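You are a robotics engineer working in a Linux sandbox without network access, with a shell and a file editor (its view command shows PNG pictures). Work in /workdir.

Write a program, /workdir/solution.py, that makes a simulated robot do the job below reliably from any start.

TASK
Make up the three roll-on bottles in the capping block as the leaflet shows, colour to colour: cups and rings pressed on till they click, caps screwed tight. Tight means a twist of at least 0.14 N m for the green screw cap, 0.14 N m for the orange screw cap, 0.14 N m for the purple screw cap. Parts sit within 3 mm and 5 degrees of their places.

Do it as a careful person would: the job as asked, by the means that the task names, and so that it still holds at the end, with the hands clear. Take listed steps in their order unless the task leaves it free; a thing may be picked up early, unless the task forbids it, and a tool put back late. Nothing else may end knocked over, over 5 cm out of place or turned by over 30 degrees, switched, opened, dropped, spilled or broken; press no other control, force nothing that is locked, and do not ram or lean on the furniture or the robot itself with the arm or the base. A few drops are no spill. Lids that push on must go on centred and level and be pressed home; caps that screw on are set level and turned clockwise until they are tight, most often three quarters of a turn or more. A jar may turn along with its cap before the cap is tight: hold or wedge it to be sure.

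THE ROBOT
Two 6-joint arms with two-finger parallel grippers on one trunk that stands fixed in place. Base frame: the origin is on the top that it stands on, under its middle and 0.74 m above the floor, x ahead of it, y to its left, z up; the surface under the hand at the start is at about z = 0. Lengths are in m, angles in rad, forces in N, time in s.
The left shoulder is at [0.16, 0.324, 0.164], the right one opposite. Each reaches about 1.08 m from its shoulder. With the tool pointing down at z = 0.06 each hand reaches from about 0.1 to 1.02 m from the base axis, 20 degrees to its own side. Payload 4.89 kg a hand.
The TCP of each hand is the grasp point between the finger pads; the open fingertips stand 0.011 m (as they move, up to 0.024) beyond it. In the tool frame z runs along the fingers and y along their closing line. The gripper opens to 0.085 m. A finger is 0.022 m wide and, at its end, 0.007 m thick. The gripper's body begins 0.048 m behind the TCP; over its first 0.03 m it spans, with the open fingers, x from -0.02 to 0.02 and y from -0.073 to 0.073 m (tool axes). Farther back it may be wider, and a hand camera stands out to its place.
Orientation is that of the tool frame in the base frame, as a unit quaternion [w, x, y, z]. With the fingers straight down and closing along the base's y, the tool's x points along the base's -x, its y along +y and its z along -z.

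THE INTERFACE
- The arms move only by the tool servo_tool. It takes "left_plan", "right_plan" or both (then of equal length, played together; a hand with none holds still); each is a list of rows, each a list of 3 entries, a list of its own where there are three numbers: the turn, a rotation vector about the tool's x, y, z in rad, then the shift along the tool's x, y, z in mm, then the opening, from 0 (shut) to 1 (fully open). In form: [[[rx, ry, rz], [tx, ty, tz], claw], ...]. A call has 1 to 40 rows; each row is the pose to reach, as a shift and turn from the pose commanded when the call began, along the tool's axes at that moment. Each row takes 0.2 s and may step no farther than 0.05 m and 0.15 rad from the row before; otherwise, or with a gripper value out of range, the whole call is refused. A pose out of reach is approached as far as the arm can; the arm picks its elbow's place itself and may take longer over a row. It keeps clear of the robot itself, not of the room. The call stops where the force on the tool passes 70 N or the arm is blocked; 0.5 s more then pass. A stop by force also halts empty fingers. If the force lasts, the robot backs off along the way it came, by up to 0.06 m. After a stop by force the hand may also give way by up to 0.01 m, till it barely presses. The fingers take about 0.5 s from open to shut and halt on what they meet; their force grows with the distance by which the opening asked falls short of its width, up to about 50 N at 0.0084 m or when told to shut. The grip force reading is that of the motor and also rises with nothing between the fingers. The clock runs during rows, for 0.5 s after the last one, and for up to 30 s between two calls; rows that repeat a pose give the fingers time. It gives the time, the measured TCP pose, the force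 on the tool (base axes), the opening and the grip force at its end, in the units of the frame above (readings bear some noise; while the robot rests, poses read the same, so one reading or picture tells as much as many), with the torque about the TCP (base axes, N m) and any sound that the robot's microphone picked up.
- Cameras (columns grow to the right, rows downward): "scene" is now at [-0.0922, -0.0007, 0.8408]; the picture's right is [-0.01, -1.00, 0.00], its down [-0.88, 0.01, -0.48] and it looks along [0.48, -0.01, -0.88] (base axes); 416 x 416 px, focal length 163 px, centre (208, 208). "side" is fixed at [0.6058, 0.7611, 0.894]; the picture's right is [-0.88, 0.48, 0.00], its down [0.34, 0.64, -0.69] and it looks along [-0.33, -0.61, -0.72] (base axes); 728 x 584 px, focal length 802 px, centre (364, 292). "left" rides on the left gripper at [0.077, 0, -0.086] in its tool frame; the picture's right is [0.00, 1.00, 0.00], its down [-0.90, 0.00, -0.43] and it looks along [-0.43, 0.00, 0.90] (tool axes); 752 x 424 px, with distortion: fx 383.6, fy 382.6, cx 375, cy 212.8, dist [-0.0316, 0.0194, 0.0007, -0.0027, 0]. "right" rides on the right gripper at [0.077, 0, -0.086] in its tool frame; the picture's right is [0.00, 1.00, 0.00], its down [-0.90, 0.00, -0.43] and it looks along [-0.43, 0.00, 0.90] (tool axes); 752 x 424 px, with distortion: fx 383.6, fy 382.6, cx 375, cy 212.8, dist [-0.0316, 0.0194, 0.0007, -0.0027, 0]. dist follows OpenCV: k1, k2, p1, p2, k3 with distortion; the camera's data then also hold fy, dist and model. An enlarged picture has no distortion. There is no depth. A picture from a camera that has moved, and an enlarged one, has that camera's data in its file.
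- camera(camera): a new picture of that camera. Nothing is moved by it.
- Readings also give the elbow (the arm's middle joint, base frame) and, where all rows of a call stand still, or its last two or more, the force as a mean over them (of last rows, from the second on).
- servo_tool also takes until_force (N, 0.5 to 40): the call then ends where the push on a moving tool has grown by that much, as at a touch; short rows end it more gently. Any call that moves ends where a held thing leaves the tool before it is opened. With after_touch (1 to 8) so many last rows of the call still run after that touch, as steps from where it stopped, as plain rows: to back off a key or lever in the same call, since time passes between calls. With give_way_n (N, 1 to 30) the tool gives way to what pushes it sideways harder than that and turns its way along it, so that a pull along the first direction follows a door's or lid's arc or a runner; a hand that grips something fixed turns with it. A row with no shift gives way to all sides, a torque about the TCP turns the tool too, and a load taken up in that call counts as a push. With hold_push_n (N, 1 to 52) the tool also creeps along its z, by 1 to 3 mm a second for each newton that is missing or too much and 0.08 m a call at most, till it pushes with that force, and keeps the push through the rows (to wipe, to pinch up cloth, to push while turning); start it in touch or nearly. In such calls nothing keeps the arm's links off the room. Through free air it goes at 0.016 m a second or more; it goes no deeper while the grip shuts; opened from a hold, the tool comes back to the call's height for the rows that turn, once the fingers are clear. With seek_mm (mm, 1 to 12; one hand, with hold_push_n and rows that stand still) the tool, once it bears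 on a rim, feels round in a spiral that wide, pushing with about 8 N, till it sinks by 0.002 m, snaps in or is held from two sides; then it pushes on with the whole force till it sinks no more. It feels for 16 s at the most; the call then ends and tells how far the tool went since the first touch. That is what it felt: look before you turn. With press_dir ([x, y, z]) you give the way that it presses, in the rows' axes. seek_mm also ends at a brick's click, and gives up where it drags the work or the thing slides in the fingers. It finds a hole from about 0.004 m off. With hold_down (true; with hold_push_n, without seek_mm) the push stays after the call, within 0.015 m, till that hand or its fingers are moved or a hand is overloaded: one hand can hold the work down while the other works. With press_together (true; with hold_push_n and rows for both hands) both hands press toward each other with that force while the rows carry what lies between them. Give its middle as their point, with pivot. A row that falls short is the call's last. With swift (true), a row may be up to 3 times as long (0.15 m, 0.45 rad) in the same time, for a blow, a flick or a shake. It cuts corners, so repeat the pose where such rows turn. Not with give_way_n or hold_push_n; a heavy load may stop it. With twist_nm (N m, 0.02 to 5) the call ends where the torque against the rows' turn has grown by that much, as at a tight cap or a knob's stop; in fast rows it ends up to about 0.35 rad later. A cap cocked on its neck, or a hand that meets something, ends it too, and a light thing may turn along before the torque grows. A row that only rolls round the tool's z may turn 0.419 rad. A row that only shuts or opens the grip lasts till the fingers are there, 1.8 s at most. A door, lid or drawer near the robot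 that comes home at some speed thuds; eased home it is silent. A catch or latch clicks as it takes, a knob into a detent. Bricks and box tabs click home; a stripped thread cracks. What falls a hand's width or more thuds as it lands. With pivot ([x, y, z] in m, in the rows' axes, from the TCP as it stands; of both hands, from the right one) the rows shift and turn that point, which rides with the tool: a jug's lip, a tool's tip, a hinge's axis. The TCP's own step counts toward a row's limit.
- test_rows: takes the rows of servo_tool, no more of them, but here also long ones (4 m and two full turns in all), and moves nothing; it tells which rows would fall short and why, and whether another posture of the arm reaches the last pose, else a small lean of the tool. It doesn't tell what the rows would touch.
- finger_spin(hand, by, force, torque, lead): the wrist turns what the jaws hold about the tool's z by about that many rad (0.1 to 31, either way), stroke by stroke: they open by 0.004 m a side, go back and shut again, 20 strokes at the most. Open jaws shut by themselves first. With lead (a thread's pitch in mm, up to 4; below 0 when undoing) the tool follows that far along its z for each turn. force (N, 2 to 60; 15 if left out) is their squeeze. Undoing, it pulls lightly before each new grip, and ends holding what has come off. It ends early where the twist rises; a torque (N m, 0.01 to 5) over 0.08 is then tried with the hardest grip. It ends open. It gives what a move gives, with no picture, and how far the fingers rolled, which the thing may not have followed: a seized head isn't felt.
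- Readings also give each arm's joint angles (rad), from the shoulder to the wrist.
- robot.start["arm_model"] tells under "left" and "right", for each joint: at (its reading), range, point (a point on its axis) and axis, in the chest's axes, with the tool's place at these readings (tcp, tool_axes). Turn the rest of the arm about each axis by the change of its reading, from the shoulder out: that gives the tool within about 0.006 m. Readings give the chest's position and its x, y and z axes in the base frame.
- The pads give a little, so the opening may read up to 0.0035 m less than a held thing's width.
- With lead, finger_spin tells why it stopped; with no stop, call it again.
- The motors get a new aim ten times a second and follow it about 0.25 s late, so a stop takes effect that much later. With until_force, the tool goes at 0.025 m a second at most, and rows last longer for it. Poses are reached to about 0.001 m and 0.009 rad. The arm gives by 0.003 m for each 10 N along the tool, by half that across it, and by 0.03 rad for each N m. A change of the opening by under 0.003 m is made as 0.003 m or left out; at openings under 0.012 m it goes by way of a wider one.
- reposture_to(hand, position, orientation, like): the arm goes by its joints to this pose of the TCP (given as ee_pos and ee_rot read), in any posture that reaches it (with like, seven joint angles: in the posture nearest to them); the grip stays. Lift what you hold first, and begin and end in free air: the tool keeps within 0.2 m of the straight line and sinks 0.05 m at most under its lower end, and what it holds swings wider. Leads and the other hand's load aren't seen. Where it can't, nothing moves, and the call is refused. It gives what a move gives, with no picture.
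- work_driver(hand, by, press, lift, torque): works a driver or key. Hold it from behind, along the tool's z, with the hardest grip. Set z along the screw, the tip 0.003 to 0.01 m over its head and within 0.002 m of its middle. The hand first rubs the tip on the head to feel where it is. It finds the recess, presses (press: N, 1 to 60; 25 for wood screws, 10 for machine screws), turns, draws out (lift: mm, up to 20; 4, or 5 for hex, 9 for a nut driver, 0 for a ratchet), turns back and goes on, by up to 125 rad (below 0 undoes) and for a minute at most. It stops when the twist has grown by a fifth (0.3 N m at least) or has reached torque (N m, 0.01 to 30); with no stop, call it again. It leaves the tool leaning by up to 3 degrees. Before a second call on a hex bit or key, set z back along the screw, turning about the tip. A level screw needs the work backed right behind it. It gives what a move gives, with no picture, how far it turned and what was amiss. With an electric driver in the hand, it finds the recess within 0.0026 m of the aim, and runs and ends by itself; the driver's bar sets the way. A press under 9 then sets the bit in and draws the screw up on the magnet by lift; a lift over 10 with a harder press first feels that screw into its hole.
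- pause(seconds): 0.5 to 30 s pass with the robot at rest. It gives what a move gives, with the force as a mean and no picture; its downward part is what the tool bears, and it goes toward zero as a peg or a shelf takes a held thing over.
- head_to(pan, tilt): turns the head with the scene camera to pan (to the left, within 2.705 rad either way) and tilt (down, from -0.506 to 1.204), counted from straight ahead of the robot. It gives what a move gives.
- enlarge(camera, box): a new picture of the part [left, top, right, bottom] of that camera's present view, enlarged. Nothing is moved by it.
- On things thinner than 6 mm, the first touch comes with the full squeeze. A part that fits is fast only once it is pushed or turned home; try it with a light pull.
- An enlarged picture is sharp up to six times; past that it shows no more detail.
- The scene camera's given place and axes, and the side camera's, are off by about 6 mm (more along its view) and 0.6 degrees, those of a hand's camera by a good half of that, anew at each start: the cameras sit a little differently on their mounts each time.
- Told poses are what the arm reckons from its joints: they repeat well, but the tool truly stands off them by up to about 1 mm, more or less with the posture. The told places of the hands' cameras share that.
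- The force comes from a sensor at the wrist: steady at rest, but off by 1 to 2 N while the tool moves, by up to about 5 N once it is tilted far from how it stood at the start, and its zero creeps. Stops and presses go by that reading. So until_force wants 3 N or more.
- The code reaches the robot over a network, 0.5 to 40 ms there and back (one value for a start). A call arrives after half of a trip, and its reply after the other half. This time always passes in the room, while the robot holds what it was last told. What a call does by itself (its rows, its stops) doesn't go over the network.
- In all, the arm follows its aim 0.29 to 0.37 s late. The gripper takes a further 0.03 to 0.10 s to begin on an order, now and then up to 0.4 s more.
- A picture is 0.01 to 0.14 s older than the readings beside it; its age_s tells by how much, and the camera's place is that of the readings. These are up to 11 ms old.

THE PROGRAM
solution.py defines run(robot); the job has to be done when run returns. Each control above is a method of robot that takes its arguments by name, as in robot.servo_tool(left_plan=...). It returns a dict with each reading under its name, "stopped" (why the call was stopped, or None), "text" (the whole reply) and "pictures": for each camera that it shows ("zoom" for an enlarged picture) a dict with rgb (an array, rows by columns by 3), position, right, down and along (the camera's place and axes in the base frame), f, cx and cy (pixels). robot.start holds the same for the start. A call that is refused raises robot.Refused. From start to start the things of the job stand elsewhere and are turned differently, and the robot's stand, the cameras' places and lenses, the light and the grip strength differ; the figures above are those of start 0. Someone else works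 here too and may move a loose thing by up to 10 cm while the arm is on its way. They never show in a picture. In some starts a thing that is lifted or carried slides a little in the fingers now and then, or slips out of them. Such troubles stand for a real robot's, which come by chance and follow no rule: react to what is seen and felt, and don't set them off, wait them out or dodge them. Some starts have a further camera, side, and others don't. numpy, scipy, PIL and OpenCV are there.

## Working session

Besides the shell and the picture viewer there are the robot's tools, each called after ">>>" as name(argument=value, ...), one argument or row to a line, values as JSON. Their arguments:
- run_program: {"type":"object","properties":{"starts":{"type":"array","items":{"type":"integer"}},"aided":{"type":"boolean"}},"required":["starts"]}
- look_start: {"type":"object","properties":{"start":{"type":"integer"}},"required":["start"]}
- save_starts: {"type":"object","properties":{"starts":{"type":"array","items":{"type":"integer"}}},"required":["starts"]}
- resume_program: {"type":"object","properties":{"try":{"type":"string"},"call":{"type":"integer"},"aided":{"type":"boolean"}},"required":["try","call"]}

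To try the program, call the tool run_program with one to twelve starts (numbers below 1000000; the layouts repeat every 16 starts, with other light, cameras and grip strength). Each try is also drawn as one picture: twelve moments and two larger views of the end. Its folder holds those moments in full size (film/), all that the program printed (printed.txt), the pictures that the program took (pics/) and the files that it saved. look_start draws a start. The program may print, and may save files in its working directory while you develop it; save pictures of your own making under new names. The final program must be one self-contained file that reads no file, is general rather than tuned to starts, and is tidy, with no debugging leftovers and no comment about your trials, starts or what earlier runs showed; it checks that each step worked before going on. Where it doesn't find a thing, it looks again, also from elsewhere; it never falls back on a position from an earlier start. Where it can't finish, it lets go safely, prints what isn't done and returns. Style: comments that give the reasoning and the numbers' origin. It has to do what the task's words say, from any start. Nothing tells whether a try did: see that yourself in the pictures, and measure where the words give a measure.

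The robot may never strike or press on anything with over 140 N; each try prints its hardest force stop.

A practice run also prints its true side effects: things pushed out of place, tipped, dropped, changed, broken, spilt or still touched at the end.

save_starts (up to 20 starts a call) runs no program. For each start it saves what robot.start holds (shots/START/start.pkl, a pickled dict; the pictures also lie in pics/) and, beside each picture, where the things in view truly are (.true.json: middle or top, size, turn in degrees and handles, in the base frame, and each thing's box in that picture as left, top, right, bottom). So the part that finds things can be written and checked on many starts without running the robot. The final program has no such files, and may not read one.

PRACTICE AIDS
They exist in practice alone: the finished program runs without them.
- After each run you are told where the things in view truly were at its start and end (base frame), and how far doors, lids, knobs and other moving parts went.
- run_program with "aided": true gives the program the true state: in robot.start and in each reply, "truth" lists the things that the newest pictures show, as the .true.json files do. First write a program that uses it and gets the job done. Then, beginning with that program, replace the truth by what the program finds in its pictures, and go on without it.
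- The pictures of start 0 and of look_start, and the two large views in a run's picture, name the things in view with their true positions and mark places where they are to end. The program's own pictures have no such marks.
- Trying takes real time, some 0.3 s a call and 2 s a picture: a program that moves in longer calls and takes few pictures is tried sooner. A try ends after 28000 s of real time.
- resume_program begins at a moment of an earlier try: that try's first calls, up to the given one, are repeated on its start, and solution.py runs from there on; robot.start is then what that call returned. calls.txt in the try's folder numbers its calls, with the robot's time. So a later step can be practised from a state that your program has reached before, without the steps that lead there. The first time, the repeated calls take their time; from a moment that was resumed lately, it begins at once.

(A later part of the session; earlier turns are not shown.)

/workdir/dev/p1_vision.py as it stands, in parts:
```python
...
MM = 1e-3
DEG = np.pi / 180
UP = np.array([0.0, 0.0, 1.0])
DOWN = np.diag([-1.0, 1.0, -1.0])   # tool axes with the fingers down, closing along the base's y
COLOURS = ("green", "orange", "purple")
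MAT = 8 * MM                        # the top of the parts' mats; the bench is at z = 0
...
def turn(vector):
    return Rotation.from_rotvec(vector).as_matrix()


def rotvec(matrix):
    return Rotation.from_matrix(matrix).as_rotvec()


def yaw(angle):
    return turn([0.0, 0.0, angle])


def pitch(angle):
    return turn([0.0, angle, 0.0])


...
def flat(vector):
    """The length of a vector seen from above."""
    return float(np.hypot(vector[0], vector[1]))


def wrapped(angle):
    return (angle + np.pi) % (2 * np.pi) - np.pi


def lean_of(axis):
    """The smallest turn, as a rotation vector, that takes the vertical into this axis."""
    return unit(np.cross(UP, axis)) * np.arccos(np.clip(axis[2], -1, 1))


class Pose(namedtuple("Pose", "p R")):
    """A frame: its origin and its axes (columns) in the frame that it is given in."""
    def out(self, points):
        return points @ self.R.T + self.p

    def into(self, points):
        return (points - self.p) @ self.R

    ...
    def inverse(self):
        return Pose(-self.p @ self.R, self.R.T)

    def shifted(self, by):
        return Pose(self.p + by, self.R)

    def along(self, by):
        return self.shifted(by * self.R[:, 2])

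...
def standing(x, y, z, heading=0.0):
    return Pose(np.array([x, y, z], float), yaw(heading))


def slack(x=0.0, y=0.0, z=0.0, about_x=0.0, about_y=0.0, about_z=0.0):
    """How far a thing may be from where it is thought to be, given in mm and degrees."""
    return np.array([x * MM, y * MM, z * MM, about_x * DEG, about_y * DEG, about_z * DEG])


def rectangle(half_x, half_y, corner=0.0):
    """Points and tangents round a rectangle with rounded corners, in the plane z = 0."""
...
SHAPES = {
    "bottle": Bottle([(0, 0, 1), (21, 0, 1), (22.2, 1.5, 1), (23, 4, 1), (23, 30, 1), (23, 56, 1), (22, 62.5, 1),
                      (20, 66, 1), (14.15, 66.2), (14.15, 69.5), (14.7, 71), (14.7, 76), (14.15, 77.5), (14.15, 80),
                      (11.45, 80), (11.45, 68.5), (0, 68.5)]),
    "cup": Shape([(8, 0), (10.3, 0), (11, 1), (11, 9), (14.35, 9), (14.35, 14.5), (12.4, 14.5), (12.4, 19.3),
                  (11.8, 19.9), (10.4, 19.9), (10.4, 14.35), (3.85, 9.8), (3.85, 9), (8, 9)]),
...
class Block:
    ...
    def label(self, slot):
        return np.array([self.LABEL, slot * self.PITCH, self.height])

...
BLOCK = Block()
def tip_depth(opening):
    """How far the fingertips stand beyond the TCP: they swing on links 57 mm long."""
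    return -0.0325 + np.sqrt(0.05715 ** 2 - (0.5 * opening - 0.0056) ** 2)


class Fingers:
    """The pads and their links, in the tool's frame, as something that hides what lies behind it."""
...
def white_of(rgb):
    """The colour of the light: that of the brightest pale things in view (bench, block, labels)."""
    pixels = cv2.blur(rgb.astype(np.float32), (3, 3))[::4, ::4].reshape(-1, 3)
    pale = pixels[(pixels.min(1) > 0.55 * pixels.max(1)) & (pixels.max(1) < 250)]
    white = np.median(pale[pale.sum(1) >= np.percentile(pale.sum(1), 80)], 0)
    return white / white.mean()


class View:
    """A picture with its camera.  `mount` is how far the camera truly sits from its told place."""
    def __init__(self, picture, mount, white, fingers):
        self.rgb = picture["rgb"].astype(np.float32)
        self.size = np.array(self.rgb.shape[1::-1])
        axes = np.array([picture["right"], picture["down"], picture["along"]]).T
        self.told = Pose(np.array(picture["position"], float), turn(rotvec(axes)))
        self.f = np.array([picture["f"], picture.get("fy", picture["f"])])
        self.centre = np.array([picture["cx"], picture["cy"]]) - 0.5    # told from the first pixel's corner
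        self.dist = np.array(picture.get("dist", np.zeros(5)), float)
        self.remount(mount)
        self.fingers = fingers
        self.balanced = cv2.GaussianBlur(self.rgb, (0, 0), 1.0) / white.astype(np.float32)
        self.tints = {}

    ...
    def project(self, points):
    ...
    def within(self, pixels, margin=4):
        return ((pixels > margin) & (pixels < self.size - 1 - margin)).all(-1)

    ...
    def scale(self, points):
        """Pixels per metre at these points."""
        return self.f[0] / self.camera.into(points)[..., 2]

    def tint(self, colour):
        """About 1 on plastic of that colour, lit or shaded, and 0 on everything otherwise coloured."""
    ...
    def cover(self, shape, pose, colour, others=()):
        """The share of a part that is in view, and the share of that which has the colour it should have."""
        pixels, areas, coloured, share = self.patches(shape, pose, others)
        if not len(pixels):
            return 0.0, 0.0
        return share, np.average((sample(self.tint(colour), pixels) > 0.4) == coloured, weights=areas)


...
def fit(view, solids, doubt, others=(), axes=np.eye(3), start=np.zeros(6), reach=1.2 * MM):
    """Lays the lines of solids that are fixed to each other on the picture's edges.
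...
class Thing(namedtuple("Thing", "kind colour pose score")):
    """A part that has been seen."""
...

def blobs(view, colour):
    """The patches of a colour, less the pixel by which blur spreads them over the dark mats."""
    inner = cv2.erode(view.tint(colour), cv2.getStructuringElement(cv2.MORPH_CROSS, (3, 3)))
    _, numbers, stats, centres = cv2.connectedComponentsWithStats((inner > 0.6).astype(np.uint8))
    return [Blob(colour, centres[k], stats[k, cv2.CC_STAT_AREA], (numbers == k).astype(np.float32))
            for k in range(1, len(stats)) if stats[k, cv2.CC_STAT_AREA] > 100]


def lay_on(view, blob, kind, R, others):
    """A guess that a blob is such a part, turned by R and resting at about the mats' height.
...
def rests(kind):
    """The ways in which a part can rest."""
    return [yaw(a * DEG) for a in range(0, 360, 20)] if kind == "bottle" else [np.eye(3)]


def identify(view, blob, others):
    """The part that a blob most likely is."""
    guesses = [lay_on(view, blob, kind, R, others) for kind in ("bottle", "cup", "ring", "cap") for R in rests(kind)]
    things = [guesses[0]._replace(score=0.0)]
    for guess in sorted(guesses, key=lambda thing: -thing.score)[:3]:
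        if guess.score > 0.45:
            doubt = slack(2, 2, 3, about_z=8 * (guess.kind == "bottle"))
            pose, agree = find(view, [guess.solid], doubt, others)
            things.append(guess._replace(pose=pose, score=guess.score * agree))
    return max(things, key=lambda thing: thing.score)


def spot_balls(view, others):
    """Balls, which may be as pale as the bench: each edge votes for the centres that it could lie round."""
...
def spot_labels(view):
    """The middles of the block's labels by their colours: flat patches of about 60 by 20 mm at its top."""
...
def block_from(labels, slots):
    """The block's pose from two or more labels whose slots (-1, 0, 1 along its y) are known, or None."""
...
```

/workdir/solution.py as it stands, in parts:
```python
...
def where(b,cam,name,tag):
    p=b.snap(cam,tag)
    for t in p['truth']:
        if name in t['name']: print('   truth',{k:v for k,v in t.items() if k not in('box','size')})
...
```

```bash
cd /workdir && cat > dev/p2_arm.py <<'E'


# ---------------------------------------------------------------- the arms

OPEN = 0.085                        # the gripper's full opening


class Trouble(Exception):
    """A step didn't go as it should: the job looks again and tries anew."""


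class Rig:
    """The robot, its latest readings and the clicks that it has heard."""

    def __init__(self, robot):
        self.robot, self.reading, self.clicks = robot, robot.start, 0

    def call(self, control, **arguments):
        reply = getattr(self.robot, control)(**arguments)
        if "left_ee_pos" in reply:
            self.reading = reply
        self.clicks += "snap" in str(reply.get("heard"))
        return reply


def posture(heading, lean=0.0):
    """Tool axes with a level closing line.  At heading 0 the camera is on the robot's side; a lean raises it."""
    return yaw(heading) @ pitch(lean) @ DOWN


def heading_of(tool):
    return float(np.arctan2(-tool.R[0, 1], tool.R[1, 1]))


def hull(opening):
    """Points all over the fingers, their links, the gripper's body, the wrist and the camera, in the tool's frame."""
    half, tip = opening / 2, tip_depth(opening)
    boxes = [((-0.011, 0.011), (half, half + 0.008), (tip - 0.012, tip)),
             ((-0.011, 0.011), (half, half + 0.016), (tip - 0.035, tip - 0.012)),
             ((-0.02, 0.02), (half, half + 0.03), (-0.048, tip - 0.035)),
             ((-0.02, 0.02), (0, 0.073), (-0.078, -0.048)),
             ((-0.04, 0.04), (0, 0.05), (-0.2, -0.078)),
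             ((0.04, 0.1), (0, 0.025), (-0.115, -0.072))]
    points = np.vstack([list(product(*(np.linspace(a, b, 2 + int((b - a) / 0.018)) for a, b in box))) for box in boxes])
    return np.vstack([points, points * [1, -1, 1]])


class Arm:
    """One arm with its gripper and its camera."""
    WRIST, OFFSET = 0.242, 0.133    # from the arm model: TCP to wrist, and the wrist's offset from the arm's plane
    ROLL = 2.85                     # of the last joint's 3.05 rad either way, this much is used

    def __init__(self, rig, side):
        self.rig, self.side = rig, side
        self.sign = 1 if side == "left" else -1
        start = rig.robot.start
        self.base = start["chest position"] + np.array(start["arm_model"][side]["point"][0]) @ start["chest axes"]
        self.mount, self.white = np.zeros(6), np.ones(3)
        self.claw = min(self.read("opening"), OPEN)
        # Rows count from the commanded pose, which isn't told: `aim` is the reckoning of it.
        self.aim, self.free_moves = self.pose, 1
        self.lens = None

    def read(self, name):
        return self.rig.reading[f"{self.side}_{name}"]

    @property
    def pose(self):
        return Pose(np.array(self.read("ee_pos"), float), Rotation.from_quat(np.roll(self.read("ee_rot"), -1)).as_matrix())

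    def bearing(self, tool):
        """The direction of the arm's plane at a tool pose; it is also the heading in the middle of the wrist's roll."""
        wrist = tool.along(-self.WRIST).p - self.base
        return np.arctan2(wrist[1], wrist[0]) + self.sign * np.arcsin(min(1.0, self.OFFSET / flat(wrist)))

    def roll(self, tool):
        return wrapped(heading_of(tool) - self.bearing(tool))

    def sticks_out_to(self, tool):
        """How far to its own side the arm's wrist housing reaches: 0.1 m back and 0.187 m out from the wrist."""
        bearing = self.bearing(tool)
        ahead = self.sign * np.sin(bearing)
        return self.sign * tool.along(-self.WRIST).p[1] - 0.1 * ahead + 0.187 * np.cos(bearing) + 0.045 * abs(ahead)

    def between(self, first, last, step):
        """Poses along a straight line; the heading goes the way round that the wrist can roll."""
        a, b = (self.bearing(tool) + self.roll(tool) for tool in (first, last))
        level = yaw(-a) @ first.R
        swing = rotvec(level.T @ yaw(-b) @ last.R)
        count = 1 + int(max(np.linalg.norm(last.p - first.p) / step, (abs(b - a) + np.linalg.norm(swing)) / 0.14))
        return [Pose(first.p + u * (last.p - first.p), yaw(a + u * (b - a)) @ level @ turn(u * swing))
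                for u in np.arange(1, count + 1) / count]

    def rows(self, poses):
        return {self.side + "_plan": [[rotvec(self.aim.R.T @ pose.R).tolist(), (self.aim.into(pose.p) / MM).tolist(),
                                       float(self.claw / OPEN)] for pose in poses]}

    def play(self, poses, **options):
        """Runs the poses as rows, and tells whether the hand got to the last one."""
        reply = self.rig.call("servo_tool", **self.rows(poses), **options)
        arrived = not reply["stopped"] and not any("out of reach" in key for key in reply)
        now, goal = self.pose, poses[-1]
        if not arrived or "hold_push_n" in options or np.linalg.norm(now.p - goal.p) > 2.5 * MM:
            self.aim, self.free_moves = now, 0
        else:
            # Each move ends up to a millimetre off by chance, so the reckoning follows the mean of several.
            self.free_moves += 1
            share = max(1 / self.free_moves, 0.25)
            self.aim = Pose(goal.p + share * (now.p - goal.p), goal.R @ turn(share * rotvec(goal.R.T @ now.R)))
        return arrived

    def move(self, *goals, step=0.035, **options):
        """Goes through the goals and comes to rest at the last, unless it is stopped."""
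        poses = [pose for first, last in zip((self.aim, *goals), goals) for pose in self.between(first, last, step)]
        poses += poses[-1:] * 2
        return all(self.play(poses[k:k + 40], **options) for k in range(0, len(poses), 40))

    def go(self, *goals, **options):
        if not self.move(*goals, **options):
            raise Trouble(f"the {self.side} hand was stopped on its way")

    def feel(self, goal, force):
        """Moves slowly toward the goal, and tells whether it met that force on the way."""
        return not self.move(goal, step=2 * MM, until_force=force)

    def grip(self, opening):
        self.claw = float(np.clip(opening, 0, OPEN))
        self.play([self.aim] * 3)

    def reaches(self, *goals):
        return "every row is in reach" in self.rig.call("test_rows", **self.rows(goals))["text"]

    def view(self, picture):
        return View(picture, self.mount, self.white, (Fingers(self.read("opening")), self.pose))

    def look(self):
        view = self.view(self.rig.call("camera", camera=self.side)["pictures"][self.side])
        self.lens = view, self.pose
        return view

    def look_at(self, solids):
        """An enlarged picture of the solids, with 8 mm to spare round them."""
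        wide, tool = self.lens
        points = tool.out(self.pose.into(np.vstack([pose.out(shape.corners) for shape, pose in solids])))
        pixels, spare = wide.project(points), 8 * MM * wide.scale(points).max()
        low = np.clip(pixels.min(0) - spare, 0, wide.size - 80)
        high = np.clip(pixels.max(0) + spare, low + 80, wide.size)
        box = [int(value) for value in (*low, *high)]
        return self.view(self.rig.call("enlarge", camera=self.side, box=box)["pictures"]["zoom"])
E
cat > dev/p3_job.py <<'E'


# ---------------------------------------------------------------- what is where

# For each kind of part, in the leaflet's order (in mm):
#   width  where it is gripped;  tip  the fingertips' height over its foot there;
#   seat   the height of its foot over the bottle's when it is home;
#   rim    the height of what it can come down on if it is off centre;
#   sunk   it is well in once its foot is lower than this;
#   press  the opening at which both fingertips bear on its top, if it has to click.
Kind = namedtuple("Kind", "width tip seat rim sunk press")
KINDS = {name: Kind(*np.array(row) * MM) for name, row in {
    "bottle": (44.8, 40, 0, 22, 5, 0),
    "cup": (28.5, 5.5, 71, 80, 77, 16),
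    "ball": (20, 4, 81, 91, 90, 0),
    "ring": (29.2, 1.2, 86, 95, 88.7, 18.5),
    "cap": (35.9, 14, 66, 92, 76, 0)}.items()}


def pillars(solids):
    """Upright cylinders (x, y, radius, top) that enclose the solids."""
    result = [(0, 0, 0, -1)]
    for shape, pose in solids:
        if shape is BLOCK:
            grid = product(*(np.linspace(-half + 0.014, half - 0.014, 2 + int(half / 0.015)) for half in BLOCK.HALF))
            result += [(*pose.out(np.array([x, y, 0]))[:2], 0.02, BLOCK.height) for x, y in grid]
        else:
            corners, middle = pose.out(shape.corners), pose.out(UP * shape.height / 2)[:2]
            result.append((*middle, np.linalg.norm(corners[:, :2] - middle, axis=1).max(), corners[:, 2].max()))
    return np.array(result)


def lacking(points, posts, margin):
    """How much higher the points would have to be to clear the pillars by the margin."""
    near = np.linalg.norm(points[:, None, :2] - posts[:, :2], axis=2) < posts[:, 2] + margin
    return np.where(near, posts[:, 3] + margin - points[:, 2:], -1).max()


class Bench:
    """What is known of the block, the parts that are fitted in it and the loose ones."""

    def __init__(self):
        self.block, self.slots, self.loose = None, {}, []
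        self.fitted = {colour: [] for colour in COLOURS}
        self.seats = {}             # each bottle's pose in the block's frame

    def pocket(self, colour):
        return self.block @ standing(0, self.slots[colour] * BLOCK.PITCH, BLOCK.FLOOR)

    def bottle(self, colour):
        return self.block @ self.seats[colour] if self.fitted[colour] else self.pocket(colour)

    def stack(self, colour):
        return [Thing(kind, "white" if kind == "ball" else colour, self.bottle(colour).along(KINDS[kind].seat), 1.0)
                for kind in self.fitted[colour]]

    def things(self):
        return self.loose + [thing for colour in COLOURS for thing in self.stack(colour)]

    def solids(self, thing=None, colour=None):
        """All solids but that loose thing and that colour's stack."""
        things = [other for other in self.loose if other is not thing]
        things += [other for each in COLOURS if each != colour for other in self.stack(each)]
        return [other.solid for other in things] + ([(BLOCK, self.block)] if self.block else [])

    def forget(self, thing):
        self.loose = [other for other in self.loose if other is not thing]

    def matching(self, kind, colour):
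        return [thing for thing in self.loose if thing.kind == kind and thing.colour in (colour, "white")]

    def missing(self, kind, colour):
        if kind == "ball":
            return sum(thing.kind == "ball" for thing in self.things()) < len(COLOURS)
        return kind not in self.fitted[colour] and not self.matching(kind, colour)

    def explained(self, view, colour):
        """The part of a picture that the known things of a colour fill."""
        outlines = [thing.pose.out(SHAPES[thing.kind].corners) for thing in self.things() if thing.colour == colour]
        outlines.append(self.block.out(BLOCK.label(self.slots[colour]) + rectangle(0.011, 0.032)[0]))
        mask = np.zeros(view.rgb.shape[:2], np.uint8)
        for points in outlines:
            if view.within(view.project(points)).any():
                cv2.fillConvexPoly(mask, cv2.convexHull(np.round(view.project(points)).astype(np.int32)), 1)
        return cv2.dilate(mask, np.ones((7, 7), np.uint8)) > 0

    def take_in(self, view):
        """Forgets the loose parts that a wide picture shows to be gone, and adds those that are missing."""
        for thing in self.loose:
            seen, right = view.cover(*thing.solid, thing.colour, self.solids(thing))
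            if seen > 0.5 and right < 0.5:
                self.forget(thing)
        for colour in COLOURS:
            kinds = [kind for kind in KINDS if kind != "ball" and self.missing(kind, colour)]
            found = [identify(view, blob, kinds, self.solids())
                     for blob in blobs(view, colour, self.explained(view, colour)) if kinds]
            for thing in sorted(found, key=lambda thing: -thing.score):
                if thing.score > 0.33 and self.missing(thing.kind, colour):
                    self.loose.append(thing)
        if self.missing("ball", "white"):
            for ball in sorted(spot_balls(view, self.solids()), key=lambda thing: -thing.score):
                apart = all(flat(ball.middle - thing.middle) > 0.018 for thing in self.things())
                if ball.score > 0.8 and apart and self.missing("ball", "white"):
                    self.loose.append(ball)


# ---------------------------------------------------------------- the job

HOVER = 0.06        # backed off by this, the camera sees the goal past the fingers and past what they hold
GAP = 16 * MM       # the fingers open by this much more than a part's width
SQUEEZE = 3 * MM    # asking for this much less than the width grips with about 19 N, which dents nothing
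TIGHT = 0.21        # N m: half as much again as the 0.14 asked for, to allow for the thread's and the sensor's share


class Job:
    def __init__(self, robot):
        self.rig, self.bench = Rig(robot), Bench()
        self.left, self.right = Arm(self.rig, "left"), Arm(self.rig, "right")
        self.held = None            # the part in the working hand, with its pose in the tool's frame
        self.limit = np.inf         # how far to the right the right wrist may stick out

    # ---- getting about

    def travel(self, arm, goal):
        """Up as far as is needed to clear everything, across, and down to the goal."""
        points = hull(arm.claw)
        if self.held:
            points = np.vstack([points, self.held.pose.out(SHAPES[self.held.kind].corners[::8])])
        posts, height = pillars(self.bench.solids()), max(arm.aim.p[2], goal.p[2])
        for pose in [arm.aim, *arm.between(arm.aim, goal, 0.02)]:
            height = max(height, pose.p[2] + lacking(pose.out(points), posts, 15 * MM))
        arm.go(*(pose.shifted((height - pose.p[2]) * UP) for pose in (arm.aim, goal)), goal)

    def lookout(self, arm, ahead=0.0, aside=0.28):
        """A pose from which the camera looks steeply down on a field of about 0.3 by 0.6 m."""
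        return Pose(self.bench.block.p + [ahead, arm.sign * aside, 0.29], posture(0, 15 * DEG))

    def take_turn(self, arm):
        """Gets the other arm out of the way, over its own mat."""
        other = self.left if arm is self.right else self.right
        rest = self.lookout(other)
        if np.linalg.norm(other.aim.p - rest.p) > 0.02:
            self.travel(other, rest)

    # ---- finding things

    def find_block(self, arm):
        """Looks along the bench ahead till all three labels show; gives that view."""
        for x, y in product((0.3, 0.4, 0.22), (0.0, -0.12, 0.12)):
            self.travel(arm, Pose(np.array([x, y, 0.25]), DOWN))
            view = arm.look()
            arm.white = white_of(view.rgb)
            view = arm.view(view.picture)
            labels = spot_labels(view)
            if len(labels) == len(COLOURS):
                slots = dict(zip(sorted(labels, key=lambda colour: labels[colour][1]), (-1, 0, 1)))
                block = block_from(labels, slots)
                if block:
                    self.bench.block, self.bench.slots = block, slots
                    return view
        raise Trouble("the block isn't to be seen")

    def calibrate(self, arm):
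        """The camera sits up to 7 mm off its told place; views of the empty block from all round tell how."""
        for _ in range(3):
            views = [self.find_block(arm)]
            for aside, height, heading in ((0, 0.14, 1.3), (0.07, 0.115, 0), (-0.07, 0.115, 0), (0, 0.14, -1.3)):
                arm.go(self.bench.block @ Pose(np.array([0, aside, height]), posture(heading)))
                views.append(arm.look())
            mount, block, agree = calibrate(views, self.bench.block, self.bench.slots, [])
            if agree > 0.6:
                arm.mount, self.bench.block = mount, block
                return
        raise Trouble(f"the {arm.side} camera can't be set up on the block")

    def search(self, done, arms):
        """Looks over the bench from one place after another, till `done()`."""
        for (ahead, aside), arm in product(((0, 0.28), (0.08, 0.28), (-0.07, 0.24), (0.06, 0.02), (-0.08, 0.02)), arms):
            if done():
                return
            if aside < 0.2:
                self.take_turn(arm)
            self.travel(arm, self.lookout(arm, ahead, aside))
            self.bench.take_in(arm.look())

    def prepare(self):
        self.calibrate(self.right)
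        self.take_turn(self.left)
        self.calibrate(self.left)
        self.search(lambda: not any(self.bench.missing(*part) for part in product(KINDS, COLOURS)), (self.left, self.right))
        # A wall stands a little beyond the right-hand mat: the wrist keeps to the room over the parts.
        self.limit = 0.05 - min([thing.middle[1] for thing in self.bench.loose] + [self.bench.block.p[1] - 0.3])

    def locate(self, kind, colour):
        arms = (self.left, self.right)
        self.search(lambda: self.bench.matching(kind, colour), arms)
        things = self.bench.matching(kind, colour)
        if not things:
            raise Trouble("it isn't to be seen")
        return min(things, key=lambda thing: flat(thing.middle - self.bench.block.p))

    # ---- picking up

    def grasp(self, thing, R):
        """The tool's pose for gripping a standing part.  Leaning, the pads cross it from their lowest corner."""
        kind, slope = KINDS[thing.kind], R[2, 0]
        x = -7 * MM * np.clip(slope / 0.3, -1, 1)
        crossing = thing.pose.p + UP * (kind.tip + (11 * MM - abs(x)) * abs(slope))
        return Pose(crossing - R @ [x, 0, tip_depth(kind.width)], R)

    def choose_grasp(self, arm, thing):
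        """The plainest turn of the tool that is in reach and keeps clear of the other things and the wall."""
        posts, points = pillars(self.bench.solids(thing)), hull(KINDS[thing.kind].width + GAP)
        headings = thing.pose.heading() + np.array([0, np.pi]) if thing.kind == "bottle" else np.arange(-8, 9) * 15 * DEG
        choices = []
        for heading, lean in product(headings, np.array([0, 7, 14, 21, 28, 35, 42]) * DEG):
            tool = self.grasp(thing, posture(heading, lean))
            if abs(arm.roll(tool)) < arm.ROLL:
                crowded = sum(cost * (lacking(tool.out(points), posts, margin) > 0)
                              for margin, cost in ((2 * MM, 20), (7 * MM, 2), (14 * MM, 0.5)))
                outside = max(0.0, arm.sticks_out_to(tool) - self.limit) if arm is self.right else 0.0
                choices.append((crowded + 300 * outside + 3 * lean + 0.2 * abs(wrapped(heading)), tool))
        for _, tool in sorted(choices, key=lambda choice: choice[0])[:40]:
            if arm.reaches(tool.along(-HOVER), tool):
                return tool.R
        raise Trouble("it is out of reach")

    def measure(self, arm, thing, sideways):
        """A loose part's pose from a close look; forgets the part if it isn't there."""
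        doubt = slack(sideways, sideways, 0.3, about_z=4 * (thing.kind == "bottle"))
        view, others = arm.look_at([thing.solid]), self.bench.solids(thing)
        fits = [find(view, [(SHAPES[thing.kind], self.lowered(view, thing, level))], doubt, others) for level in (MAT,)]
        pose, agree = max(fits, key=lambda found: found.agree)
        self.bench.forget(thing)
        if agree < 0.4 or view.cover(SHAPES[thing.kind], pose, thing.colour, others)[1] < 0.75:
            raise Trouble("it isn't where it was")
        self.bench.loose.append(thing._replace(pose=pose))
        return self.bench.loose[-1]

    def lowered(self, view, thing, level):
        level += 4 * MM * (thing.kind == "ball")
        return thing.pose.shifted((level - thing.pose.p[2]) * UP)

    def pick(self, kind, colour):
        thing = self.locate(kind, colour)
        arm = self.left if thing.middle[1] > self.bench.block.p[1] else self.right
        self.take_turn(arm)
        width, R = KINDS[kind].width, self.choose_grasp(arm, thing)
        arm.claw = width + GAP
        self.travel(arm, self.grasp(thing, R).along(-HOVER))
        self.bench.take_in(arm.look())
        if not any(other is thing for other in self.bench.loose):
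            raise Trouble("it has been moved")
        thing = self.measure(arm, thing, 2.5)
        if kind == "bottle":
            R = yaw(wrapped(2 * (thing.pose.heading() - heading_of(arm.aim))) / 2) @ R
        tool = self.grasp(thing, R)
        arm.go(tool.along(-0.045))
        arm.go(tool, step=5 * MM, until_force=6)
        thing = self.measure(arm, thing, 1.2)
        if np.linalg.norm(self.grasp(thing, R).p - arm.pose.p) > 1.5 * MM:
            arm.go(self.grasp(thing, R), until_force=6)
        arm.grip(width - SQUEEZE)
        self.bench.forget(thing)
        pose = arm.pose.inverse() @ thing.pose
        self.held = thing._replace(pose=pose.shifted(-pose.out(UP * KINDS[kind].tip) * [0, 1, 0]))
        self.check_grip(arm)
        return arm

    def check_grip(self, arm):
        if not -0.5 * SQUEEZE < arm.read("opening") - KINDS[self.held.kind].width < 2 * MM:
            raise Trouble("it isn't in the fingers")

    # ---- putting in place

    def seating(self, arm, colour, height):
        """The tool's pose at which the held part's foot is that high over the bottle's, on its axis."""
        goal = self.bench.bottle(colour).along(height)
        if self.held.kind != "bottle":
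            goal = Pose(goal.p, yaw((arm.aim @ self.held.pose).heading()))
        return goal @ self.held.pose.inverse()

    def see_stack(self, view, colour, others):
        """Corrects the pose of a bottle with all that is on it, or that of the block if the pocket is empty."""
        bench = self.bench
        others = bench.solids(colour=colour) + others
        if bench.fitted[colour]:
            solids = [thing.solid for thing in bench.stack(colour)]
            pose, agree = find(view, solids, slack(1.5, 1.5, 0.2, 0.3, 0.3, 3), others)
            if agree > 0.3:
                bench.seats[colour] = bench.block.inverse() @ pose
        else:
            pose, agree = find(view, [(BLOCK, bench.block)], slack(1.5, 1.5, 0.2, about_z=1), others)
            if agree > 0.3:
                bench.block = pose
        if agree <= 0.3:
            raise Trouble("the bottle's place doesn't look as it should")

    def see_held(self, arm, view, colour):
        """Corrects the held part's pose: between flat pads it can slide along them and swing about the closing line."""
        shape, tool = SHAPES[self.held.kind], arm.pose
        doubt = slack(1.0, 0.4, 1.0, 0.5, 3 * (self.held.kind != "ball"), 1)
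        pose, agree = find(view, [(shape, tool @ self.held.pose)], doubt, self.bench.solids(), tool.R)
        if agree < 0.3:
            raise Trouble("it doesn't sit in the fingers as it should")
        self.held = self.held._replace(pose=tool.inverse() @ pose)

    def set_in(self, arm, colour):
        bench, name = self.bench, self.held.kind
        kind = KINDS[name]
        arm.go(arm.aim.shifted(0.02 * UP), step=7 * MM)
        self.travel(arm, self.seating(arm, colour, kind.rim).along(-HOVER + 0.01))
        self.check_grip(arm)
        part = (SHAPES[name], arm.pose @ self.held.pose)
        view = arm.look_at([part] + [thing.solid for thing in bench.stack(colour)]) if bench.fitted[colour] else arm.look()
        self.see_held(arm, view, colour)
        self.see_stack(view, colour, [(SHAPES[name], arm.pose @ self.held.pose)])
        arm.go(self.seating(arm, colour, kind.rim + 0.015), step=0.015)
        arm.feel(self.seating(arm, colour, kind.seat - 4 * MM), 5)

        def height():
            return bench.bottle(colour).into(arm.pose.out(self.held.pose.p))[2]

        if height() > kind.sunk:
            arm.play([arm.aim] * 2, hold_push_n=8, seek_mm=3, press_dir=(-UP @ arm.aim.R).tolist())
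        if height() > kind.sunk:
            raise Trouble("it doesn't go in")
        arm.grip(kind.width + 0.01)
        if name == "bottle":
            bench.seats[colour] = bench.block.inverse() @ bench.pocket(colour)
        bench.fitted[colour].append(name)
        self.held = None
        arm.go(arm.aim.shifted(0.03 * UP), step=0.01)

    def over(self, colour, height, opening, heading=0.0):
        """The upright tool's pose at which its fingertips are that high over the bottle's foot, on its axis."""
        return Pose(self.bench.bottle(colour).along(height + tip_depth(opening)).p, posture(heading))

    def inspect(self, arm, colour):
        """A close look at a bottle with all that is on it, from the robot's side."""
        top = self.bench.stack(colour)[-1]
        self.travel(arm, self.over(colour, KINDS[top.kind].seat + SHAPES[top.kind].height + 0.03, arm.claw))
        self.see_stack(arm.look_at([thing.solid for thing in self.bench.stack(colour)]), colour, [])

    def press(self, arm, name, colour, clicks):
        """Presses a cup or ring home with both fingertips, harder each time, till it clicks."""
        kind = KINDS[name]
        top = kind.seat + SHAPES[name].height
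        for force in (25, 40):
            self.inspect(arm, colour)
            if self.rig.clicks > clicks:
                return
            arm.claw = kind.press
            arm.go(self.over(colour, top + 0.01, kind.press), step=0.01)
            arm.feel(self.over(colour, top - 0.02, kind.press), force)
            arm.go(self.over(colour, top + 0.03, kind.press), step=0.01)
        if self.rig.clicks == clicks:
            raise Trouble("it doesn't click")

    def screw(self, arm, colour):
        kind = KINDS["cap"]
        foot = kind.seat + 6 * MM
        self.inspect(arm, colour)
        for _ in range(5):
            arm.claw = kind.width + 0.012
            tool = self.over(colour, foot + 0.02, kind.width)
            tool = Pose(tool.p, posture(arm.bearing(tool) + arm.ROLL))
            arm.go(tool.shifted(max(0.0, arm.aim.p[2] - tool.p[2]) * UP), tool)
            zero = arm.read("ft_torque")[2]
            arm.grip(kind.width - SQUEEZE)
            start = arm.pose.p[2]
            rolls = np.arange(1, 23) * 0.24
            arm.play([arm.aim @ standing(0, 0, 0, roll) for roll in rolls], hold_push_n=4, twist_nm=0.09)
            foot += arm.pose.p[2] - start
            while self.rig.reading["stopped"] or 0.07 < arm.read("ft_torque")[2] - zero < TIGHT:
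                if arm.roll(arm.pose) < -arm.ROLL:
                    break
                arm.play([arm.aim @ standing(0, 0, 0, 0.06)] * 3)
            if arm.read("ft_torque")[2] - zero >= TIGHT:
                break
            arm.grip(kind.width + 0.012)
        else:
            raise Trouble("it doesn't come tight")
        arm.grip(kind.width + 0.012)
        arm.go(arm.aim.shifted(0.04 * UP), step=0.01)
        self.inspect(arm, colour)
        off = wrapped(self.bench.seats[colour].heading())
        arm.claw = kind.width + 0.012
        arm.go(self.over(colour, kind.seat + 0.02, kind.width), step=0.01)
        arm.grip(kind.width - SQUEEZE)
        arm.go(arm.aim @ standing(0, 0, 0, off))
        arm.grip(kind.width + 0.012)
        self.bench.seats[colour] = self.bench.seats[colour] @ standing(0, 0, 0, -off)
        self.inspect(arm, colour)

    def fit_part(self, kind, colour):
        arm = self.pick(kind, colour)
        clicks = self.rig.clicks
        self.set_in(arm, colour)
        if KINDS[kind].press:
            self.press(arm, kind, colour, clicks)
        elif kind == "cap":
            self.screw(arm, colour)
        else:
            self.inspect(arm, colour)

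    def do(self):
        self.prepare()
        for kind in KINDS:
            for colour in sorted(COLOURS, key=self.bench.slots.get, reverse=kind in ("ring", "cap")):
                for attempt in range(4):
                    try:
                        self.fit_part(kind, colour)
                        break
                    except Trouble as trouble:
                        print(f"{colour} {kind}: {trouble}")
                        if self.held or kind in self.bench.fitted[colour] or attempt == 3:
                            raise


def run(robot):
    job = Job(robot)
    try:
        job.do()
    except Trouble as trouble:
        print("Not done:", trouble)
    for arm in (job.left, job.right):
        arm.move(arm.aim.shifted(max(0.0, 0.3 - arm.aim.p[2]) * UP))
E
cat > dev/p9_debug.py <<'E'


# ================= development only: logging
import builtins, pickle, time, traceback, os
LOG = open("log.txt", "w")
T0 = time.time()
def log(*a): builtins.print(*a, file=LOG, flush=True)
def print(*a): log("PRINT", *a); builtins.print(*a)
np.set_printoptions(suppress=True, precision=1, linewidth=200)
def brief(x):
    if isinstance(x, Thing): return f"<{x.colour} {x.kind} {brief(x.pose)} s={x.score:.2f}>"
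    if isinstance(x, Fit): return f"fit({brief(x.pose)} agree={x.agree:.2f})"
    if isinstance(x, Pose): return f"{x.p/MM} h={x.heading()/DEG:.1f} lean={lean_of(x.R[:,2]*np.sign(x.R[2,2]))[:2]/DEG}"
    if isinstance(x, Arm): return x.side
    if isinstance(x, View): return f"view{x.picture['n']}"
    if isinstance(x, Shape): return [k for k in SHAPES if SHAPES[k] is x][0]
    if isinstance(x, Block): return "block"
    if isinstance(x, (list, tuple)): return "[" + ", ".join(brief(y) for y in x[:5]) + "]"
    if isinstance(x, np.ndarray): return str(x / MM) if x.ndim == 1 else f"R(h={heading_of(Pose(0,x))/DEG:.0f},lean={np.arcsin(x[2,0])/DEG:.0f})"
    if isinstance(x, float): return f"{x:.4g}"
    return str(x)[:60]
DEPTH = [0]
def traced(f, name, nargs=9, enter=True):
    def g(*a, **k):
        args = ", ".join(brief(x) for x in [y for y in a if not isinstance(y, (Job, Bench))][:nargs])
        if enter: log("  " * DEPTH[0] + f"{name}({args})")
        DEPTH[0] += 1; t = time.time()
        try: r = f(*a, **k)
        finally: DEPTH[0] -= 1
        if r is not None: log("  " * DEPTH[0] + f"{name}{'' if enter else '('+args+')'} -> {brief(r)} [{time.time()-t:.1f}s]")
        return r
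    return g
_call = Rig.call; N = [0]; JOB = []
def call(self, control, **a):
    t = time.time(); r = _call(self, control, **a); N[0] += 1; pad = "  " * DEPTH[0] + f"#{N[0]} "
    if control in ("camera", "enlarge"):
        p = list(r["pictures"].values())[0]; p["n"] = N[0]; arm = getattr(JOB[0], a["camera"])
        d = dict(p); d["rgb"] = None
        d.update(side=arm.side, tool=tuple(arm.pose), opening=arm.read("opening"), mount=arm.mount, white=arm.white, truth=r.get("truth"))
        pickle.dump(d, open(f"v{N[0]:03d}.pkl", "wb")); cv2.imwrite(f"v{N[0]:03d}.png", p["rgb"][..., ::-1])
        log(pad + f"{control} {a['camera']}" + "".join(f"\n{pad}   truth {t['name']} {t['centre']} yaw {t['yaw']} tilt {t['tilt']} z {t['foot_top_z']}" for t in (r.get("truth") or []) if control == "enlarge" and "leaflet" not in t["name"]))
    elif control == "test_rows":
        if "every row is in reach" not in r["text"]: log(pad + "test_rows " + r["text"][:100].replace("\n", " "))
    else:
        h = "left" if "left_plan" in a or a.get("hand") == "left" else "right"; arm = getattr(JOB[0], h)
        opts = {k: v for k, v in a.items() if "plan" not in k and k != "press_dir"}
        ex = {k: r[k] for k in r if ("reach" in k or not k.startswith(("left", "right", "chest", "head"))) and k not in ("text", "pictures", "truth", "t") and r[k] is not None}
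        q = arm.pose
        log(pad + f"{h[0]} t={r['t']:.0f}/{time.time()-T0:.0f} n={len(a.get(h+'_plan',[]))} {q.p/MM} h={heading_of(q)/DEG:.0f} l={np.arcsin(q.R[2,0])/DEG:.0f} j7={r[h+'_joint angles'][6]:.2f} F={r[h+'_ft_force']} Tz={r[h+'_ft_torque'][2]} op={r[h+'_opening']*1000:.1f} g={r[h+'_grasp_force']} {opts or ''} {str(ex)[:400] if ex else ''}")
    return r
Rig.call = call
_init = Job.__init__
def init(self, robot): JOB.append(self); _init(self, robot)
Job.__init__ = init
for n in dir(Job):
    if not n.startswith("_") and n not in ("travel", "lookout", "take_turn", "grasp", "seating", "over", "lowered", "check_grip", "do") and callable(getattr(Job, n)):
        setattr(Job, n, traced(getattr(Job, n), n, 3))
_find, _identify, _take_in = find, identify, Bench.take_in
INNER = [0]
def find(view, solids, *a, **k):
    t = time.time(); r = _find(view, solids, *a, **k)
    if not INNER[0]:
        log("  " * DEPTH[0] + f"find {brief(view)} {[brief(s) for s, _ in solids]} -> {brief(r)} moved {(r.pose.p-solids[0][1].p)/MM} [{time.time()-t:.1f}s]")
        pickle.dump(dict(n=view.picture["n"], solids=[(brief(s), tuple(r.pose @ solids[0][1].inverse() @ p)) for s, p in solids], prior=tuple(solids[0][1]),
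                         others=[(brief(s), tuple(p)) for s, p in (a[1] if len(a) > 1 else [])], doubt=a[0], axes=a[2] if len(a) > 2 else np.eye(3), agree=r.agree), open("fits.pkl", "ab"))
    return r
def take_in(self, view):
    before = list(self.loose); INNER[0] = 1; t = time.time()
    try: _take_in(self, view)
    finally: INNER[0] = 0
    for x in before:
        if not any(x is y for y in self.loose): log("  " * DEPTH[0] + "GONE", brief(x))
    for x in self.loose:
        if not any(x is y for y in before): log("  " * DEPTH[0] + "NEW", brief(x))
    log("  " * DEPTH[0] + f"take_in {time.time()-t:.1f}s")
Bench.take_in = take_in
calibrate = traced(calibrate, "calibrate", 0, False)
_run = run
def run(robot):
    try: _run(robot)
    except Exception: log(traceback.format_exc()); raise
    log("END", time.time() - T0)
E
cat > dev/build.sh <<'E'
#!/bin/sh
# build.sh [final]
cd /workdir
if [ "$1" = final ]; then cat dev/p1_vision.py dev/p2_arm.py dev/p3_job.py > solution.py; else cat dev/p1_vision.py dev/p2_arm.py dev/p3_job.py dev/p9_debug.py > solution.py; fi
python -m py_compile solution.py && rm -rf __pycache__; python -m pyflakes solution.py 2>/dev/null | head; wc -l solution.py
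E
chmod +x dev/build.sh
python - <<'E'
s=open('dev/p1_vision.py').read()
s=s.replace('''def blobs(view, colour):
    """The patches of a colour, less the pixel by which blur spreads them over the dark mats."""
    inner = cv2.erode(view.tint(colour), cv2.getStructuringElement(cv2.MORPH_CROSS, (3, 3)))
    _, numbers, stats, centres = cv2.connectedComponentsWithStats((inner > 0.6).astype(np.uint8))
''','''def blobs(view, colour, known=np.False_):
    """The patches of a colour outside the known ones, less the pixel by which blur spreads them over the dark mats."""
    inner = cv2.erode(view.tint(colour), cv2.getStructuringElement(cv2.MORPH_CROSS, (3, 3)))
    _, numbers, stats, centres = cv2.connectedComponentsWithStats(((inner > 0.6) & ~known).astype(np.uint8))
''')
s=s.replace('''def identify(view, blob, others):
    """The part that a blob most likely is."""
    guesses = [lay_on(view, blob, kind, R, others) for kind in ("bottle", "cup", "ring", "cap") for R in rests(kind)]
    things = [guesses[0]._replace(score=0.0)]
    for guess in sorted(guesses, key=lambda thing: -thing.score)[:3]:
        if guess.score > 0.45:
''','''def identify(view, blob, kinds, others):
    """The part that a blob most likely is; its score is 0 if it isn't like any of those kinds."""
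    guesses = [lay_on(view, blob, kind, R, others) for kind in ("bottle", "cup", "ring", "cap") for R in rests(kind)]
    guesses = sorted(guesses, key=lambda thing: -thing.score)[:3]
    guesses = [guess for guess in guesses if guess.score > max(0.45, 0.85 * guesses[0].score)]
    things = [Thing(None, blob.colour, None, 0.0)]
    if any(guess.kind in kinds for guess in guesses):
        for guess in guesses:
''')
s=s.replace('''        self.rgb = picture["rgb"].astype(np.float32)
''','''        self.picture, self.rgb = picture, picture["rgb"].astype(np.float32)
''')
open('dev/p1_vision.py','w').write(s)
E
dev/build.sh; python -m pyflakes --version; python -m pycodestyle --version
```

```text
1296 solution.py
python3.13: No module named pyflakes
python3.13: No module named pycodestyle
```

>>> run_program(
  starts=[0],
  aided=true,
)

```text
start 0: the program ran to its end; ended at 416 s after 236 calls; force stops 0; side effects: rollon ring0 is still touched; picture: runs/015_start0/film.png
truly, at the start (base frame, m): green roll-on bottle middle [0.419, 0.235, 0.048], turned -92.0 degrees; roller ball middle [0.266, 0.348, 0.022], turned 170.0 degrees; orange roll-on bottle middle [0.405, 0.152, 0.048], turned -111.0 degrees; roller ball middle [0.252, 0.264, 0.022], turned 170.0 degrees; purple roll-on bottle middle [0.434, 0.319, 0.048], turned -96.0 degrees; roller ball middle [0.237, 0.181, 0.022], turned 170.0 degrees; green ball cup middle [0.321, 0.166, 0.018], turned -100.0 degrees; green snap ring middle [0.309, -0.415, 0.014], turned -88.0 degrees; green screw cap middle [0.416, -0.327, 0.03], turned -88.0 degrees; orange ball cup middle [0.35, 0.334, 0.018], turned -100.0 degrees; orange snap ring middle [0.303, -0.245, 0.014], turned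 -88.0 degrees; orange screw cap middle [0.418, -0.412, 0.03], turned -88.0 degrees; purple ball cup middle [0.336, 0.25, 0.018], turned -100.0 degrees; purple snap ring middle [0.306, -0.33, 0.014], turned -88.0 degrees; purple screw cap middle [0.413, -0.242, 0.03], turned -88.0 degrees; leaflet middle [0.607, 0.042, 0.133], turned -91.0 degrees
truly, at the end (base frame, m): green roll-on bottle middle [0.345, 0.028, 0.054], turned -90.0 degrees; roller ball middle [0.345, 0.028, 0.105], turned 171.0 degrees; orange roll-on bottle middle [0.344, -0.051, 0.054], turned -90.0 degrees; roller ball middle [0.344, -0.051, 0.105], turned 170.0 degrees; purple roll-on bottle middle [0.346, -0.128, 0.054], turned -91.0 degrees; roller ball middle [0.346, -0.128, 0.105], turned 170.0 degrees; green ball cup middle [0.345, 0.028, 0.095], turned -100.0 degrees; green snap ring middle [0.338, -0.023, 0.278], turned -88.0 degrees; green screw cap middle [0.416, -0.327, 0.03], turned -88.0 degrees; orange ball cup middle [0.344, -0.051, 0.095], turned -100.0 degrees; orange snap ring middle [0.303, -0.245, 0.014], turned -88.0 degrees; orange screw cap middle [0.418, -0.412, 0.03], turned -88.0 degrees; purple ball cup middle [0.346, -0.128, 0.095], turned -100.0 degrees; purple snap ring middle [0.306, -0.33, 0.014], turned -88.0 degrees; purple screw cap middle [0.413, -0.242, 0.03], turned -88.0 degrees; capping block middle [0.345, -0.05, 0.018], turned -90.0 degrees
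purple cup: it isn't where it was
green ring: the right hand was stopped on its way
Not done: the right hand was stopped on its way
```

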